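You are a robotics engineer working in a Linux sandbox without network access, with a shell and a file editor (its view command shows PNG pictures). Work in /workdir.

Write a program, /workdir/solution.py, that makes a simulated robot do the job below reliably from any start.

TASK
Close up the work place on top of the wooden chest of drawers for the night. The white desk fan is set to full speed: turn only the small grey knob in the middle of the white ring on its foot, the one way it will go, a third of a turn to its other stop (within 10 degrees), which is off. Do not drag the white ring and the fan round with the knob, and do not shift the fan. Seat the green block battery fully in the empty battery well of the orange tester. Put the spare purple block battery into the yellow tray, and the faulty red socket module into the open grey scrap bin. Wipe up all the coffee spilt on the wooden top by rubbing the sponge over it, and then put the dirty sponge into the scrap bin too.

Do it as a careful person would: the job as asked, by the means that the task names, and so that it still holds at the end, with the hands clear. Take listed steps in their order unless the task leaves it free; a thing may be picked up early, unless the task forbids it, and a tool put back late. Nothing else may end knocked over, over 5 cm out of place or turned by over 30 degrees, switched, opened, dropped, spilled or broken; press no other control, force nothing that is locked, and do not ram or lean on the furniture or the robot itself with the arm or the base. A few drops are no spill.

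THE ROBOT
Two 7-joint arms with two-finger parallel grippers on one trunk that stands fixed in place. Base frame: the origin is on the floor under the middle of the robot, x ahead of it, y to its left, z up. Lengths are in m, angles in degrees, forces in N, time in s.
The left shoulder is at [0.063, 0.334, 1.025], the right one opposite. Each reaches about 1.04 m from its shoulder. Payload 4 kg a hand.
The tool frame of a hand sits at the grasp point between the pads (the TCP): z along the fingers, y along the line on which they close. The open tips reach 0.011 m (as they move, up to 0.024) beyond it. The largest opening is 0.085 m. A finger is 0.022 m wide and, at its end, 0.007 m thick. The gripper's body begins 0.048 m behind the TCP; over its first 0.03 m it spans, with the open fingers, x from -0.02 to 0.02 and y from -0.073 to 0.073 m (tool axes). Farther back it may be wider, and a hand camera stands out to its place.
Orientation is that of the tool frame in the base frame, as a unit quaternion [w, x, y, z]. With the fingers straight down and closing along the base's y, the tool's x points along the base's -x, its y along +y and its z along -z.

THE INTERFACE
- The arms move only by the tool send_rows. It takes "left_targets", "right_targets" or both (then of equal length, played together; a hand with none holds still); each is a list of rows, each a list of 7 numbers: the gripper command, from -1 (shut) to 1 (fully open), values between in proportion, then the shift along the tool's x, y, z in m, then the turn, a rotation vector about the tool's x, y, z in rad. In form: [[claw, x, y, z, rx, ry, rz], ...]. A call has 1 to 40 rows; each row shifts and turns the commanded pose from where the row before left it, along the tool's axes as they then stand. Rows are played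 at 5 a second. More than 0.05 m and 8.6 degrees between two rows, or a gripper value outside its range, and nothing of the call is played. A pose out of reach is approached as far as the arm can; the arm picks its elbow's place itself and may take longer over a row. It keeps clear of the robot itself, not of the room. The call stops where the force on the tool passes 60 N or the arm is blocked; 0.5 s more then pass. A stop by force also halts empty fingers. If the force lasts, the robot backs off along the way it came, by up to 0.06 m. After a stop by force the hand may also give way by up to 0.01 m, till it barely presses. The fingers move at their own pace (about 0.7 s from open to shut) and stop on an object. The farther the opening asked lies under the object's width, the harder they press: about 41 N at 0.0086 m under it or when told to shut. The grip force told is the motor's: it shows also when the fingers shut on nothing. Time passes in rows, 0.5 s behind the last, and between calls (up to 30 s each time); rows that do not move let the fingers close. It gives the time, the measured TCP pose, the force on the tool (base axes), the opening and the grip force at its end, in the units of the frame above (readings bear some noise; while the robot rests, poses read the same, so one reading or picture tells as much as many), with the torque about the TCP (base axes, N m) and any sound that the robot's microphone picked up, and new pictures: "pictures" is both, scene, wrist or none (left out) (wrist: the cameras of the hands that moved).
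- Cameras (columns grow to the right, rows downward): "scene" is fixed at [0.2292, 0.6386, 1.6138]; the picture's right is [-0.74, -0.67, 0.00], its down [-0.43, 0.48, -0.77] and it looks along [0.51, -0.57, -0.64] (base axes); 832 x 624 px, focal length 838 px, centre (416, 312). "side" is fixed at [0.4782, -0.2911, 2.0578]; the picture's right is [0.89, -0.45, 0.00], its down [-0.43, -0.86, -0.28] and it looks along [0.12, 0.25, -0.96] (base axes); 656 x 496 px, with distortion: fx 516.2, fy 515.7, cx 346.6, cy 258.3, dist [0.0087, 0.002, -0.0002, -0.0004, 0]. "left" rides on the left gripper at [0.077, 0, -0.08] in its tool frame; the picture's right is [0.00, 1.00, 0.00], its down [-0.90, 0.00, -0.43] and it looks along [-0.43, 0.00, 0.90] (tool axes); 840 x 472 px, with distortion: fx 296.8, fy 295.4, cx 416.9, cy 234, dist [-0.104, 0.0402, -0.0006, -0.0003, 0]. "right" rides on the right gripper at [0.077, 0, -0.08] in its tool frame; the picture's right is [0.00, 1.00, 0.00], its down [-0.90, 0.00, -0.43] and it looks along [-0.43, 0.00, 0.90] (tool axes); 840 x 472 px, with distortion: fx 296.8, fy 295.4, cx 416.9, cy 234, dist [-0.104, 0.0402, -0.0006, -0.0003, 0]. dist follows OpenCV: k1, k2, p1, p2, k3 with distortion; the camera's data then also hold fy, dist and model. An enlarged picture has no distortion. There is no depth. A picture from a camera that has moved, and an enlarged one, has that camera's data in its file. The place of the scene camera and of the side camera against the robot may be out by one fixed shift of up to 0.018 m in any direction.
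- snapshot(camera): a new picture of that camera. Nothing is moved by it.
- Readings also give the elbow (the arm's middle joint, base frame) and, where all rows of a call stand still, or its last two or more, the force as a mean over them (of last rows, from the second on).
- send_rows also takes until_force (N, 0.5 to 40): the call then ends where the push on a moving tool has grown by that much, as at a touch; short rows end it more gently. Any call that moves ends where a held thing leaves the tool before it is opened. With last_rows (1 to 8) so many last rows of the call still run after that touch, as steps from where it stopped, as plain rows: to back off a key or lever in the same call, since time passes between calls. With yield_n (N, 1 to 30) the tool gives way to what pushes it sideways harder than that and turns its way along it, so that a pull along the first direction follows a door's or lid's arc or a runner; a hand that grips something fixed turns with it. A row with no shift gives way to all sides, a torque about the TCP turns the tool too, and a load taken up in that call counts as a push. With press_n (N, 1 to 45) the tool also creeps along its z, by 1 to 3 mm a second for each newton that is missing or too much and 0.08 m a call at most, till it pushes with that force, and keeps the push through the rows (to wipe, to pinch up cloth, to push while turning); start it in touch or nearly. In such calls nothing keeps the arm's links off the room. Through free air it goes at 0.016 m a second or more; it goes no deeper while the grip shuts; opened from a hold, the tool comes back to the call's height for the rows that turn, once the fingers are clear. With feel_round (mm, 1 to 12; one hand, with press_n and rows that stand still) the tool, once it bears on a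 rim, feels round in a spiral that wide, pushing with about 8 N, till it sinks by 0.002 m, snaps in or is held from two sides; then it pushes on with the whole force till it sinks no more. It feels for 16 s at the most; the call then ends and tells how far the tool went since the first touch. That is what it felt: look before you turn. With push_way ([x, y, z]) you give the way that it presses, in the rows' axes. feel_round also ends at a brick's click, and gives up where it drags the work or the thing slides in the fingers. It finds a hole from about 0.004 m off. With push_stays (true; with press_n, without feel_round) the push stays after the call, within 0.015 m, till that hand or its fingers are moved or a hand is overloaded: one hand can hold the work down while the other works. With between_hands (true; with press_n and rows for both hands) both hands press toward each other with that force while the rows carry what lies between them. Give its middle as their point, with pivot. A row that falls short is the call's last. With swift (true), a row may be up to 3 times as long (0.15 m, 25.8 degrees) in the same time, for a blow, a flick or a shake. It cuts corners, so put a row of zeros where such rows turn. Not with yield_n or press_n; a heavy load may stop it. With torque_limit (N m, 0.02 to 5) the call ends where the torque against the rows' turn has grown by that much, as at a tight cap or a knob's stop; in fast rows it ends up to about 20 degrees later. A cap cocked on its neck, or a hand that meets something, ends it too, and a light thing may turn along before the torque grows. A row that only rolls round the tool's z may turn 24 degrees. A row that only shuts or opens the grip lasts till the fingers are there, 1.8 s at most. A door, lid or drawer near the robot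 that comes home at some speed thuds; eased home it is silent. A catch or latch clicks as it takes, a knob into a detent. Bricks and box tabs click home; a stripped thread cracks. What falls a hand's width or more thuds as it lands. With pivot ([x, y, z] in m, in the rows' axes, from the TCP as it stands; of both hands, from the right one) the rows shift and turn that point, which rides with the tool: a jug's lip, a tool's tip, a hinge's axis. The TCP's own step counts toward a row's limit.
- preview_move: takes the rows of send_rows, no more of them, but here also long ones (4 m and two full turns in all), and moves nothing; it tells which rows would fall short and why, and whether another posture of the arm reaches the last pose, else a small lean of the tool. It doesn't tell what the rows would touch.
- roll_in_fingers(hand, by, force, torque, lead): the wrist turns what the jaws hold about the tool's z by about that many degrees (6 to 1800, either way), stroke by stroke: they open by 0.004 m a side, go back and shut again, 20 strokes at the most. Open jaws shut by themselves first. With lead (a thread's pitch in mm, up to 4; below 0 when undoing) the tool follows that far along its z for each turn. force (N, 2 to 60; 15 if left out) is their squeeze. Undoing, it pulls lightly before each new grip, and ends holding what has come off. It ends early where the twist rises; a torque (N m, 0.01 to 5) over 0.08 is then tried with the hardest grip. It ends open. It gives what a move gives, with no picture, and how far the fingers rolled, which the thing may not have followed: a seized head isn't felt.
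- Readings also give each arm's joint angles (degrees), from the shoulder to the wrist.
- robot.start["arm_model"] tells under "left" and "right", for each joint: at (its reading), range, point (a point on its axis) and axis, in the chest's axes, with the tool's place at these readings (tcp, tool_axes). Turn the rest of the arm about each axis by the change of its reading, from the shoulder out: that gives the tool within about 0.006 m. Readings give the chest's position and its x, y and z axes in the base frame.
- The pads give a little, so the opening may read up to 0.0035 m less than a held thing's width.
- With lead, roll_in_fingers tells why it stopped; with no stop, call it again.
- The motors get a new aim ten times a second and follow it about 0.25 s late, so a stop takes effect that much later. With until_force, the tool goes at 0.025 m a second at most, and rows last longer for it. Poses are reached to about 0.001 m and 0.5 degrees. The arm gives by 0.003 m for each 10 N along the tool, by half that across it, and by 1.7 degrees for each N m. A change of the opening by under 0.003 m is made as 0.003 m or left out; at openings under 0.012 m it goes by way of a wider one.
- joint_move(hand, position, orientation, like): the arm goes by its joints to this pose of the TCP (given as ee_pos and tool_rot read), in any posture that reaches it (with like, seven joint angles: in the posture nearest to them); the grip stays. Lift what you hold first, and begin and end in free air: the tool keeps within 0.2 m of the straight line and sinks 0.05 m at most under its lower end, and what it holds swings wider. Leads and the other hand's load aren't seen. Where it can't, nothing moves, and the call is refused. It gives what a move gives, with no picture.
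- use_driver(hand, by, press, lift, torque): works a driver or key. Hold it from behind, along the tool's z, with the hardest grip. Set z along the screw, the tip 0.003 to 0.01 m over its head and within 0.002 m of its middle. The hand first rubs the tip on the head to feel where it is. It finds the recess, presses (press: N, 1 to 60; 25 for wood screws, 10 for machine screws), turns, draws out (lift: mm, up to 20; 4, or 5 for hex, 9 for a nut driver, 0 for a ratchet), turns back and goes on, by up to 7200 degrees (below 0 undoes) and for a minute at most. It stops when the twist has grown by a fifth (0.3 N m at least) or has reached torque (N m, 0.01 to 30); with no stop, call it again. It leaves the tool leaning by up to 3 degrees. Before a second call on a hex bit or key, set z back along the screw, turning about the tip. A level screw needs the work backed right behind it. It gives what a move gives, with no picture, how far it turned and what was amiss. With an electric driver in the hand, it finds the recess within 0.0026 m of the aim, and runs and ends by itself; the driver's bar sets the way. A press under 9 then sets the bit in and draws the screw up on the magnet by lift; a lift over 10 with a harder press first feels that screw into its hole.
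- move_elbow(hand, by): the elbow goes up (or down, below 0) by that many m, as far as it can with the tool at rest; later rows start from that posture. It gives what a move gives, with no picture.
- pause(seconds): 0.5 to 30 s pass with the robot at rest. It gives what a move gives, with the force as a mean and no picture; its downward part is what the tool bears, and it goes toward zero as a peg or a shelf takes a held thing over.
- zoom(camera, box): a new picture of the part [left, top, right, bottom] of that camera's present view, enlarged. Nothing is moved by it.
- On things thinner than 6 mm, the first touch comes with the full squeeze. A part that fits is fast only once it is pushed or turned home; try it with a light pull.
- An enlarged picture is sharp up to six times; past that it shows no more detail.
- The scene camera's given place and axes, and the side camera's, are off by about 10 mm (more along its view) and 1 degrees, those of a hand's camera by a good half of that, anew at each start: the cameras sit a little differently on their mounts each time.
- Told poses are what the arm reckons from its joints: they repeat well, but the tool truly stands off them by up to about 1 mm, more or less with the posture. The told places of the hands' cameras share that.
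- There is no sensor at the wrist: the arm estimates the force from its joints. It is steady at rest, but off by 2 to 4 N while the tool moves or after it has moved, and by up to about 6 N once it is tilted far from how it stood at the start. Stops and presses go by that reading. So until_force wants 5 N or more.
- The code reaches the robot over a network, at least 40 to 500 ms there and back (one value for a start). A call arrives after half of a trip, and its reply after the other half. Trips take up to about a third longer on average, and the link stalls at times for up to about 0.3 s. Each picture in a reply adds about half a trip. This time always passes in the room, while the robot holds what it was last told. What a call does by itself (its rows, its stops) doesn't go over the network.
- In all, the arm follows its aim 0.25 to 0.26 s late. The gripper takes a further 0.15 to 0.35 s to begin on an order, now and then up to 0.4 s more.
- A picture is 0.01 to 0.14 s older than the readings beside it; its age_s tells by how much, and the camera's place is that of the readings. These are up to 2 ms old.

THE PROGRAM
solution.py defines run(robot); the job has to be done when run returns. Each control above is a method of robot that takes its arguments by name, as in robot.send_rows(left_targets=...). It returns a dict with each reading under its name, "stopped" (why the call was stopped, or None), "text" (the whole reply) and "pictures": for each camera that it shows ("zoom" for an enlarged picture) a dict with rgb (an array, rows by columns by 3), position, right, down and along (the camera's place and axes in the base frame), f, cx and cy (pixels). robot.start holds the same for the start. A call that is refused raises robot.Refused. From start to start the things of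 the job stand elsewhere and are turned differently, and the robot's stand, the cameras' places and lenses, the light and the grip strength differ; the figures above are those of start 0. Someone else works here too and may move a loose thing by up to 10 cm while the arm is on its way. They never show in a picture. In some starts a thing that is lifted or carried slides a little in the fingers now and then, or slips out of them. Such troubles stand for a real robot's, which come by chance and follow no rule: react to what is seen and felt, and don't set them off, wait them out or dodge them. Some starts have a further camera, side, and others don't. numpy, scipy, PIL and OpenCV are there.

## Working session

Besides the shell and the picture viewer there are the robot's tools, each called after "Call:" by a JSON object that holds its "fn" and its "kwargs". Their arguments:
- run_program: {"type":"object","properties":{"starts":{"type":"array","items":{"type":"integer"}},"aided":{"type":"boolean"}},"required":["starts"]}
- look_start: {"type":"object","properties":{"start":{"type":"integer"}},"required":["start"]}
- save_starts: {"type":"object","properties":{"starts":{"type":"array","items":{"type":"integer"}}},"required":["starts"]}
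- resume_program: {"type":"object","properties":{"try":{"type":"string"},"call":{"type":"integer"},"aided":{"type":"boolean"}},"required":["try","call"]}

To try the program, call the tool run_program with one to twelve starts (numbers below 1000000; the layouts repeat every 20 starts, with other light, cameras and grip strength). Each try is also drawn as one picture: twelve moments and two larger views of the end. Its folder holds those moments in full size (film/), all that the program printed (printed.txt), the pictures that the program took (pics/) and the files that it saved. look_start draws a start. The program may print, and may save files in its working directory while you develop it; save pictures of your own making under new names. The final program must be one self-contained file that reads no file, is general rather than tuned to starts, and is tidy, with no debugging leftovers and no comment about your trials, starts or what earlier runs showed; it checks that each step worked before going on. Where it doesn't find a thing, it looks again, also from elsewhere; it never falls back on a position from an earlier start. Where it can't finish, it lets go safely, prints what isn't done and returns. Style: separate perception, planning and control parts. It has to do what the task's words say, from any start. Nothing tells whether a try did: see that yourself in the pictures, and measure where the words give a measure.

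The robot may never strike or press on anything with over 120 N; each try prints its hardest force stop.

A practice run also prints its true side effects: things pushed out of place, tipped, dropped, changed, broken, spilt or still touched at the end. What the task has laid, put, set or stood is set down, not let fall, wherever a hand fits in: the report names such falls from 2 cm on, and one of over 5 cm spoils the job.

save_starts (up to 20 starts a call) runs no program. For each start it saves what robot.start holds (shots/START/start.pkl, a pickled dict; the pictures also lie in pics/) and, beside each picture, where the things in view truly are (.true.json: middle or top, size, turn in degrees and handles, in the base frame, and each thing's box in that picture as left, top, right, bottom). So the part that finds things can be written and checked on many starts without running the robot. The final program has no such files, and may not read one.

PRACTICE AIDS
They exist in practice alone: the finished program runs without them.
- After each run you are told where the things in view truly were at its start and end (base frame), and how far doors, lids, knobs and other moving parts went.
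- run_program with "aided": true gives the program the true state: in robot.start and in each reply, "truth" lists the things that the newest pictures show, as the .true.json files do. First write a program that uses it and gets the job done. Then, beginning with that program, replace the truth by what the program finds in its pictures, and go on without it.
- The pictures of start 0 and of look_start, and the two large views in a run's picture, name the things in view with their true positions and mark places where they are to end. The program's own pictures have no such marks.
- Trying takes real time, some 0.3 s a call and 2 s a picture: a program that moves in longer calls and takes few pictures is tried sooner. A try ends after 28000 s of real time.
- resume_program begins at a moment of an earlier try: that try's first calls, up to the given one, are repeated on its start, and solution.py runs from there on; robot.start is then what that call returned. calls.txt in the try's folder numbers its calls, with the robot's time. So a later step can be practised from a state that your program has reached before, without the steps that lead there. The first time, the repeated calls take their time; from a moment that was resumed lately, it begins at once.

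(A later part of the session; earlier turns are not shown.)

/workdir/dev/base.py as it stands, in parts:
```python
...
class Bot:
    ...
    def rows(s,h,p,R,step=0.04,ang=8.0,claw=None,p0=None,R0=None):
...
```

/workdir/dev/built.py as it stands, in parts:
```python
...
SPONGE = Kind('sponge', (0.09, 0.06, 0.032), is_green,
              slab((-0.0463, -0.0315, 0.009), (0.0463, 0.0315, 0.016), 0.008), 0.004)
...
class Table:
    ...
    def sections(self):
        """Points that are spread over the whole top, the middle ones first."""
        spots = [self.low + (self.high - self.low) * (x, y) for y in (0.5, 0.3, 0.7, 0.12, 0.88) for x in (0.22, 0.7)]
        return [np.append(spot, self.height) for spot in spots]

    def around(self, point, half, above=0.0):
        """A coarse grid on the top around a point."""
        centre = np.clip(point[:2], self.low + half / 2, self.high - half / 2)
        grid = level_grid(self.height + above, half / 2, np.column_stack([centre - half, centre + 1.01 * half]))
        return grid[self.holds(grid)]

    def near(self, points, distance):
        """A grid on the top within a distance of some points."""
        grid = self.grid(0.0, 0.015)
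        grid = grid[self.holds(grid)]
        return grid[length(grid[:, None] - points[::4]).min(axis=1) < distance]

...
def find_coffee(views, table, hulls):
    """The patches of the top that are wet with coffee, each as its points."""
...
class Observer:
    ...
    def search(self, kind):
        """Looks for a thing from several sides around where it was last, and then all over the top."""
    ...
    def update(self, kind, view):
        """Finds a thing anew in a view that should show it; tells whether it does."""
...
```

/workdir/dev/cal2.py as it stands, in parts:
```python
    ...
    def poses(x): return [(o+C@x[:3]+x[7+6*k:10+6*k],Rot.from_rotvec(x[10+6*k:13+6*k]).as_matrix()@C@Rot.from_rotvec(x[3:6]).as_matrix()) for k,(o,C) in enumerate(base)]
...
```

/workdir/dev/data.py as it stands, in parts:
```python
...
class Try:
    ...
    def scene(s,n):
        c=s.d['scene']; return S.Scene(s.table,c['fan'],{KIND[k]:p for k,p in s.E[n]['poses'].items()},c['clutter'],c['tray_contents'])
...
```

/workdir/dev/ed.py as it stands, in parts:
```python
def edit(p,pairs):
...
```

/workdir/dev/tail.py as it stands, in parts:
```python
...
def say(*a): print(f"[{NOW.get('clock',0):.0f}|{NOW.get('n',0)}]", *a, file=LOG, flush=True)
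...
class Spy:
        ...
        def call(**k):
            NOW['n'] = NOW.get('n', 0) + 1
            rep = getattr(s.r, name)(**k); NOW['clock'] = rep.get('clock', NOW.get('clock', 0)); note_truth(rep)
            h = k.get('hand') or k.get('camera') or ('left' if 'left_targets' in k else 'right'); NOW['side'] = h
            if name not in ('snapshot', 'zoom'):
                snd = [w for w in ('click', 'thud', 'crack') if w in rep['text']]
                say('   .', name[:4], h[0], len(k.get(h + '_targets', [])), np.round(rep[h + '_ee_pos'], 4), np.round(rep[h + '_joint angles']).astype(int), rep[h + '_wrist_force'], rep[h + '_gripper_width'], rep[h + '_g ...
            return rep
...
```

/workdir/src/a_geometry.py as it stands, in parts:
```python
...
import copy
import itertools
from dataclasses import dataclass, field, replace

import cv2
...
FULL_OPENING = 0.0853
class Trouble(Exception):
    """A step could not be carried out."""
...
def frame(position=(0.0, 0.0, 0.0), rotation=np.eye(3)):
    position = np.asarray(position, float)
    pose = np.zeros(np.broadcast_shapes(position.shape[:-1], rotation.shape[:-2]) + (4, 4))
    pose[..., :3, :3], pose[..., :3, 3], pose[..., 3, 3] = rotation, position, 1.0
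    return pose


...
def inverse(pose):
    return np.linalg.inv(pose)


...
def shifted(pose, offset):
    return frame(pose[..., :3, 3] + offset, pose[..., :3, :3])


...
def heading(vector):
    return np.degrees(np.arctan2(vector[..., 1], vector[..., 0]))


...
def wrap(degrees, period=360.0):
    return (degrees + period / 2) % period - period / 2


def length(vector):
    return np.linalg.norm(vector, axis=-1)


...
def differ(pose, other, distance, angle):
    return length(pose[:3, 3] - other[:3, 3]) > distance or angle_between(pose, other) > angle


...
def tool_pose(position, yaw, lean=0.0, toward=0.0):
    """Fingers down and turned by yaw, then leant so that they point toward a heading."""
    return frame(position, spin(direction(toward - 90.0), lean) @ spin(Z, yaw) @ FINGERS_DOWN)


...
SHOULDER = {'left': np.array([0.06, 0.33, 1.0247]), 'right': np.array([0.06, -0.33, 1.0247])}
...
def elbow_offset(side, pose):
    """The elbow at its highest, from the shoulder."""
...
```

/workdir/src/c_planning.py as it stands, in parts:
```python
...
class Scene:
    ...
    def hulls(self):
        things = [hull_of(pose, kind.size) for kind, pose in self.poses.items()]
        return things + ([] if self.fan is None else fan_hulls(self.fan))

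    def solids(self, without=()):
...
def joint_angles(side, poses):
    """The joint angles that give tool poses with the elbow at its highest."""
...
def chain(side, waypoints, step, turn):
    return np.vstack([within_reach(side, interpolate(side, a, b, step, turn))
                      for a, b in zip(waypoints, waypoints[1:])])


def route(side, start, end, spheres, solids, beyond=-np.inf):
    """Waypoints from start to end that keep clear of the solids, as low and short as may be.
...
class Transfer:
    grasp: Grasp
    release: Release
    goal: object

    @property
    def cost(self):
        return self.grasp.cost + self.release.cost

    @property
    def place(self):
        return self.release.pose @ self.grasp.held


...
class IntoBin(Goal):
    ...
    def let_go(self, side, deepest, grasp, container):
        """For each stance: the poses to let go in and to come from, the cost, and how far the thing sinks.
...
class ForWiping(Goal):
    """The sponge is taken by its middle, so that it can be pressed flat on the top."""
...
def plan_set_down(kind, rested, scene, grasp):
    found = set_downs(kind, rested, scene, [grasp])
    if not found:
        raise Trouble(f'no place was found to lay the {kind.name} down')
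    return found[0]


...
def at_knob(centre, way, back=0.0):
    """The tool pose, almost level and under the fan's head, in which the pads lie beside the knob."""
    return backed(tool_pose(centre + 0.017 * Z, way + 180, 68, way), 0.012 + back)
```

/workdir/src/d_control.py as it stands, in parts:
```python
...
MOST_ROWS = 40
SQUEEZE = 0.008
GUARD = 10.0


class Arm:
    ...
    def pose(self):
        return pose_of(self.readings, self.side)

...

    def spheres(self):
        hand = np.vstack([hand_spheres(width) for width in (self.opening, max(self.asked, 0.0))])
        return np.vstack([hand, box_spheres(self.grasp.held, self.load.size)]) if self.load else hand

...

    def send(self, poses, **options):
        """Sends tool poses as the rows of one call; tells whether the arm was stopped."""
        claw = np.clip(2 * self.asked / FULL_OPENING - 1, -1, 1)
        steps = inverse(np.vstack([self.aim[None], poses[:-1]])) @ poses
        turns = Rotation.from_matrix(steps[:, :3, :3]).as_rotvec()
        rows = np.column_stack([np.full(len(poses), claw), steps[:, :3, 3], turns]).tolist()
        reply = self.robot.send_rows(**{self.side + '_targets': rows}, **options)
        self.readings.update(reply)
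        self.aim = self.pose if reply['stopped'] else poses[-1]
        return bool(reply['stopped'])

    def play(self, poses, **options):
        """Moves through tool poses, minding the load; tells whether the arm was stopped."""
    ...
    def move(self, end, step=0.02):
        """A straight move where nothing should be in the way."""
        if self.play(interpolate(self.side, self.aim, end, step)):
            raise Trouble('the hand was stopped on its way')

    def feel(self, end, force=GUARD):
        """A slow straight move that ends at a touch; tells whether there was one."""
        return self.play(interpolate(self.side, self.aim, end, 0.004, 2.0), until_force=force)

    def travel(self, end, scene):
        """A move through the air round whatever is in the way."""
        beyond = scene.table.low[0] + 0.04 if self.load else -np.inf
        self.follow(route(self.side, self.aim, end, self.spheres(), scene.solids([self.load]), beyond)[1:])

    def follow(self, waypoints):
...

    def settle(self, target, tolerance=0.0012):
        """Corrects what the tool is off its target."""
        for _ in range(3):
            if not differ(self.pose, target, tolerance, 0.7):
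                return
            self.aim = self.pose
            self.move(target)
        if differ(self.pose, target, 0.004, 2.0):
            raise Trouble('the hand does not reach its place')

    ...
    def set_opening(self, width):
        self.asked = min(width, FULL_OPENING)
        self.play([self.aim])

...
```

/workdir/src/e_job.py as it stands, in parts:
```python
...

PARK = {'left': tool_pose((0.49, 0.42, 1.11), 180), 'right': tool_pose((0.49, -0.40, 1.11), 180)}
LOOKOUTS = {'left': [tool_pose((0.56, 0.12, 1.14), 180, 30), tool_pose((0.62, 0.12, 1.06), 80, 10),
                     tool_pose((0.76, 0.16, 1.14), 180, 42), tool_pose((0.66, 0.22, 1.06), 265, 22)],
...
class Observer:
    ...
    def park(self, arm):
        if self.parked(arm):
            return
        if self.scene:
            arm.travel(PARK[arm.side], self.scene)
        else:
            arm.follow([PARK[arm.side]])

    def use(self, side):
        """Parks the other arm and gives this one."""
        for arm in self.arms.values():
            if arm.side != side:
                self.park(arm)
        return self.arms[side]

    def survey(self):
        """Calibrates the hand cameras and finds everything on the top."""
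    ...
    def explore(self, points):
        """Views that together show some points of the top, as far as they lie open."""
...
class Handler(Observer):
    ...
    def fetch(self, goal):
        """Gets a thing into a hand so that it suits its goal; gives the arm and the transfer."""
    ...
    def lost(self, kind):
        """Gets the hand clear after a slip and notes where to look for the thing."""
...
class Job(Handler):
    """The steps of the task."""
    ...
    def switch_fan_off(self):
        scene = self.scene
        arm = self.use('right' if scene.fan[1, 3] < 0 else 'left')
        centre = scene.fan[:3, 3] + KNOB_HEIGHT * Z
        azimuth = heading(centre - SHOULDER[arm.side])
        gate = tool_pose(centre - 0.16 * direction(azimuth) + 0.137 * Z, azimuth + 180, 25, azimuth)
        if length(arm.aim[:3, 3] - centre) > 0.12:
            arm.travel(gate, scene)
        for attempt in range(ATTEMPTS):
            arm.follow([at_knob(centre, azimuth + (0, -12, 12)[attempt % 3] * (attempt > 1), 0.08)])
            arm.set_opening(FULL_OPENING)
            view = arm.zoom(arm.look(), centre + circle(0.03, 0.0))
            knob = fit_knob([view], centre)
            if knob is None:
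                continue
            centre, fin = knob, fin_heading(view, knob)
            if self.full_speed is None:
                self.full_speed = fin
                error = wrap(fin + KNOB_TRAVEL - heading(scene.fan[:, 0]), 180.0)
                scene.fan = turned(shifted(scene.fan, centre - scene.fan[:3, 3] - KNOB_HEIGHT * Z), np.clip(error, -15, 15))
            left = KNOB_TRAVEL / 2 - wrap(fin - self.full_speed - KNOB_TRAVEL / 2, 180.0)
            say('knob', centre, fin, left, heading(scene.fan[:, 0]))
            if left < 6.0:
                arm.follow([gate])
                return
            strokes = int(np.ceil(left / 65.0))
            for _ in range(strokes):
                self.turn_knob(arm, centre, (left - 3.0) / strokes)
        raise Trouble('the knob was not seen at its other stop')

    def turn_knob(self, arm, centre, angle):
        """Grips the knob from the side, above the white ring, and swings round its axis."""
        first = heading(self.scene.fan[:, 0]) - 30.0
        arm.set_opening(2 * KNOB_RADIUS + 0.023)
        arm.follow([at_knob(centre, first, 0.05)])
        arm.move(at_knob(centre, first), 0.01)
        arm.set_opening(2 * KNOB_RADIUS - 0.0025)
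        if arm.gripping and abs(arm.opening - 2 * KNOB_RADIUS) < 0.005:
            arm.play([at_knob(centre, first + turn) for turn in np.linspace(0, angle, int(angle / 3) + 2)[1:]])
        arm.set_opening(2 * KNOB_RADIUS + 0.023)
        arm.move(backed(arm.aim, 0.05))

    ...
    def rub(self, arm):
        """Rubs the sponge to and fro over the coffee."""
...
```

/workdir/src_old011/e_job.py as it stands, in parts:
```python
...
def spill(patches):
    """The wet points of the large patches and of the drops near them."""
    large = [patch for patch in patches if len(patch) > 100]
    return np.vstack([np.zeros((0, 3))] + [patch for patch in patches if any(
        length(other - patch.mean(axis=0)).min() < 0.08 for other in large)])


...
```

```bash
cd /workdir/dev && python3 - <<'E'
from ed import edit
edit('src/a_geometry.py',[("import itertools\n","import itertools\nimport re\n")])
edit('src/d_control.py',[
(("    def send(self, poses, **options):","        self.readings.update(reply)\n"),'''    def rows(self, poses):
        """Tool poses as the rows of one call."""
        claw = np.clip(2 * self.asked / FULL_OPENING - 1, -1, 1)
        steps = inverse(np.array([self.aim, *poses[:-1]])) @ poses
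        turns = Rotation.from_matrix(steps[:, :3, :3]).as_rotvec()
        return {self.side + '_targets': np.column_stack([np.full(len(poses), claw), steps[:, :3, 3], turns]).tolist()}

    def followable(self, poses):
        """How many of some poses the arm can be trusted to follow."""
        text = self.robot.preview_move(**self.rows(poses))['text']
        row, short = re.search(r'row (\\d+)', text), re.search(r'short by ([\\d.]+) m and ([\\d.]+) deg', text)
        if not row:
            return len(poses)
        say('PREVIEW', len(poses), text)
        slightly = short and float(short[1]) < 0.006 and float(short[2]) < 3.0
        return int(row[1]) - (not slightly)

    def send(self, poses, **options):
        """Moves through tool poses in one call; tells whether the arm was stopped."""
        reply = self.robot.send_rows(**self.rows(poses), **options)
'''),
])
print(open('/workdir/src/d_control.py').read()[1200:3600])
E
cat ed.py
```

```text
ses as the rows of one call."""
        claw = np.clip(2 * self.asked / FULL_OPENING - 1, -1, 1)
        steps = inverse(np.array([self.aim, *poses[:-1]])) @ poses
        turns = Rotation.from_matrix(steps[:, :3, :3]).as_rotvec()
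        return {self.side + '_targets': np.column_stack([np.full(len(poses), claw), steps[:, :3, 3], turns]).tolist()}

    def followable(self, poses):
        """How many of some poses the arm can be trusted to follow."""
        text = self.robot.preview_move(**self.rows(poses))['text']
        row, short = re.search(r'row (\d+)', text), re.search(r'short by ([\d.]+) m and ([\d.]+) deg', text)
        if not row:
            return len(poses)
        say('PREVIEW', len(poses), text)
        slightly = short and float(short[1]) < 0.006 and float(short[2]) < 3.0
        return int(row[1]) - (not slightly)

    def send(self, poses, **options):
        """Moves through tool poses in one call; tells whether the arm was stopped."""
        reply = self.robot.send_rows(**self.rows(poses), **options)
        self.readings.update(reply)
        self.aim = self.pose if reply['stopped'] else poses[-1]
        return bool(reply['stopped'])

    def play(self, poses, **options):
        """Moves through tool poses, minding the load; tells whether the arm was stopped."""
        for first in range(0, len(poses), MOST_ROWS):
            stopped = self.send(np.array(poses[first:first + MOST_ROWS]), **options)
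            if stopped and self.load:
                self.send(self.aim[None])
            if self.load and not self.gripping:
                kind, self.load = self.load, None
                raise Slipped(f'the {kind.name} slipped out of the fingers')
            if stopped:
                return True
        return False

    def move(self, end, step=0.02):
        """A straight move where nothing should be in the way."""
        if self.play(interpolate(self.side, self.aim, end, step)):
            raise Trouble('the hand was stopped on its way')

    def feel(self, end, force=GUARD):
        """A slow straight move that ends at a touch; tells whether there was one."""
        return self.play(interpolate(self.side, self.aim, end, 0.004, 2.0), until_force=force)

    def travel(self, end, scene):
        """A move through the air round whatever is in the way."""
        beyond = scene.table.low[0] + 0.04 if self.load else -np.inf
  
def edit(p,pairs):
    p='/workdir/'+p; s=open(p).read()
    for a,b in pairs:
        if isinstance(a,tuple):
            i=s.index(a[0]); j=s.index(a[1],i+1) if a[1] else len(s); s=s[:i]+b+s[j:]
        else:
            assert a in s,(p,a); s=s.replace(a,b)
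    open(p,'w').write(s)
```

```bash
cd /workdir/dev && python3 - <<'E'
from ed import edit
edit('src/d_control.py',[
(("    def travel(self, end, scene):","    def settle(self"),'''    def travel(self, end, scene):
        """A move through the air round whatever is in the way."""
        def go(goal):
            self.follow(route(self.side, self.aim, goal, self.spheres(), scene.solids([self.load]), beyond)[1:])

        beyond = scene.table.low[0] + 0.04 if self.load else -np.inf
        if self.tangled:
            say('TANGLED')
            refuge = shifted(PARK[self.side], (-0.06, 0.0, 0.02))
            go(frame(refuge[:3, 3], self.aim[:3, :3]))
            self.unfold(refuge)
        go(end)

    def unfold(self, end):
        """A move by the joints, away from the top, that ends in the usual posture."""
        turn = np.roll(Rotation.from_matrix(end[:3, :3]).as_quat(), 1)
        self.readings.update(self.robot.joint_move(hand=self.side, position=end[:3, 3].tolist(),
                                                   orientation=turn.tolist(),
                                                   like=joint_angles(self.side, end).tolist()))
        self.aim = self.pose

    def follow(self, waypoints):
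        """A move through the air in straight pieces."""
        poses = [self.aim]
        for waypoint in waypoints:
            if differ(poses[-1], waypoint, 0.0005, 0.3):
                poses += [*chain(self.side, [poses[-1], waypoint], 0.03 if self.load else 0.04, 7.0), waypoint]
        self.sweep(poses[1:] or poses)

    def sweep(self, poses):
        """Moves through poses in the air, but only as far at a time as the arm can follow."""
        end = poses[-1]
        while len(poses):
            count = self.followable(poses[:MOST_ROWS])
            if self.play(poses[:count]):
                raise Trouble('the hand was stopped on its way')
            if not self.raise_elbow(0.08 if count else 0.02) and not count:
                raise Trouble('the arm cannot follow its way')
            poses = poses[count:]
        self.settle(end)

    def raise_elbow(self, slack):
        """Brings the elbow back up if it has drifted; tells whether it rose."""
        before = np.array(self.readings[self.side + '_elbow'])
        if length(SHOULDER[self.side] + elbow_offset(self.side, self.pose) - before) > slack:
            self.readings.update(self.robot.move_elbow(hand=self.side, by=0.4))
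            self.aim = self.pose
        return length(self.readings[self.side + '_elbow'] - before) > 0.01

'''),
("    def spheres(self):",'''    @property
    def tangled(self):
        """Whether the shoulder or the wrist has flipped over, which brings joints to their stops."""
        joints = self.readings[self.side + '_joint angles']
        return joints[1] < 0 or joints[5] < 0 and abs(joint_angles(self.side, self.pose)[4]) < 90

    def spheres(self):'''),
("GUARD = 10.0\n","GUARD = 10.0\nPARK = {'left': tool_pose((0.49, 0.42, 1.11), 180), 'right': tool_pose((0.49, -0.40, 1.11), 180)}\n"),
("self.send(np.array(poses[first:first + MOST_ROWS]), **options)","self.send(poses[first:first + MOST_ROWS], **options)"),
("self.send(self.aim[None])","self.send([self.aim])"),
])
edit('src/e_job.py',[
("PARK = {'left': tool_pose((0.49, 0.42, 1.11), 180), 'right': tool_pose((0.49, -0.40, 1.11), 180)}\n",""),
("""        else:
            arm.follow([PARK[arm.side]])
""","""        else:
            arm.follow([PARK[arm.side]])
"""),
("""        for arm in self.arms.values():
            self.park(arm)
        for offset in""","""        for arm in self.arms.values():
            with suppress(arm.robot.Refused):
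                if arm.aim[0, 3] < PARK[arm.side][0, 3]:
                    arm.unfold(PARK[arm.side])
            self.park(arm)
        for offset in"""),
("""            arm.follow([at_knob(centre, azimuth + (0, -12, 12)[attempt % 3] * (attempt > 1), 0.08)])
""","""            arm.sweep(round_knob(arm.aim, centre, azimuth + (0, -12, 12)[attempt % 3] * (attempt > 1), 0.08))
"""),
("""        if length(arm.aim[:3, 3] - centre) > 0.12:
            arm.travel(gate, scene)
""","""        if length(arm.aim[:3, 3] - centre) > 0.12:
            arm.travel(gate, scene)
            arm.follow([at_knob(centre, azimuth, 0.08)])
"""),
("""            if left < 6.0:
                arm.follow([gate])
""","""            if left < 6.0:
                arm.raise_elbow(0.02)
                arm.follow([gate])
"""),
("""        arm.follow([at_knob(centre, first, 0.05)])
""","""        arm.sweep(round_knob(arm.aim, centre, first, 0.05))
"""),
("""            arm.play([at_knob(centre, first + turn) for turn in np.linspace(0, angle, int(angle / 3) + 2)[1:]])
""","""            arm.play(round_knob(arm.aim, centre, first + angle))
"""),
])
edit('src/a_geometry.py',[("from dataclasses import","from contextlib import suppress\nfrom dataclasses import")])
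s=open('/workdir/src/c_planning.py').read()
s+='''

def round_knob(start, centre, way, back=0.0):
    """Poses that swing the hand round the knob's axis till it points a way."""
    now = heading(start[:, 2])
    ways = now + np.linspace(0, wrap(way - now), int(abs(wrap(way - now)) / 3) + 2)[1:]
    poses = np.array([at_knob(centre, step, back) for step in ways])
    return shifted(poses, np.linspace(start[:3, 3] - at_knob(centre, now, back)[:3, 3], np.zeros(3), len(ways) + 1)[1:])
'''
open('/workdir/src/c_planning.py','w').write(s)
E
cat > x_sq.py <<'E'

FACTOR = [0.85]
def grip_opening(kind, width):
    return FACTOR[0] * width if kind is SPONGE else width
def sp(robot, arm):
    robot.snapshot(camera=arm.side); t = TRUTH['sponge'][0]
    return ((np.array(t['centre']) - arm.pose[:3, 3]) @ arm.pose[:3, :3] * 1000).round(), t['centre'][2]
def _run(robot):
    job = Job(robot); job.survey(); scene = job.scene
    job.switch_fan_off()
    if not len(scene.coffee):
        for section in scene.table.sections():
            if not len(scene.coffee): scene.coffee = spill(find_coffee(job.explore(scene.table.around(section, 0.1)), scene.table, scene.hulls()))
    pick = int(abs(scene.fan[0, 3]) * 1e6) % 2
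    for k, f in enumerate([(0.86, 0.78)[pick], 0.86, 0.78, 0.86, 0.78, 0.7]):
        FACTOR[0] = f
        try:
            arm = job.fetch(ForWiping(SPONGE))[0]
            say('HELD', f, arm.opening, arm.readings[arm.side + '_grip_force'], sp(robot, arm))
            job.rub(arm)
            say('RUBBED', f, arm.opening, arm.readings[arm.side + '_grip_force'], sp(robot, arm))
            if k == 0:
                views = job.explore(scene.table.near(scene.coffee, 0.04))
                say('COFFEE', f, len(scene.coffee), [len(p) for p in find_coffee(views, scene.table, scene.hulls())])
        except Slipped:
            say('SLIP', f); job.lost(SPONGE); continue
        t = plan_set_down(SPONGE, job.rested, scene, arm.grasp)
        arm.travel(t.release.entry, scene); arm.feel(shifted(t.release.pose, 0.002 * Z)); arm.let_go(0.011); arm.move(t.release.entry, 0.015)
        scene.poses[SPONGE] = t.place
        s = sp(robot, arm); say('RESULT', f, 'SNAG' if s[1] > 0.862 else 'free', s)
        if s[1] > 0.862:
            for name, act in (('wait', lambda: arm.readings.update(robot.pause(seconds=8))),
                              ('open', lambda: arm.set_opening(FULL_OPENING)),
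                              ('shake', lambda: arm.play([shifted(t.release.entry, d * Z) for d in (0.03, 0, 0.03, 0, 0.03, 0)], swift=True))):
                act(); s = sp(robot, arm); say('TRY', name, s)
                if s[1] < 0.862: break
            else: return
            job.search(SPONGE)
E
cd .. && dev/make.sh dev/x_sq.py && python3 - <<'E'
import sys; sys.path.insert(0,'/workdir/dev')
from data import *
c=np.array([0.75,-0.41,0.876]); p=S.round_knob(S.at_knob(c,-7,0.08),c,-45,0.05); print(len(p),p[0,:3,3],p[-1,:3,3],S.at_knob(c,-45,0.05)[:3,3]); print(len(S.round_knob(S.at_knob(c,-7,0.08),c,-7,0.08)))
print(S.joint_angles('left',S.PARK['left']))
E
```

```text
2584 solution.py
13 [ 0.66789011 -0.39696468  0.92659933] [ 0.70935168 -0.36935168  0.91622561] [ 0.70935168 -0.36935168  0.91622561]
1
[-11.82148834  17.29425717   0.          73.97752643   0.          88.7282164   11.82148834]
```

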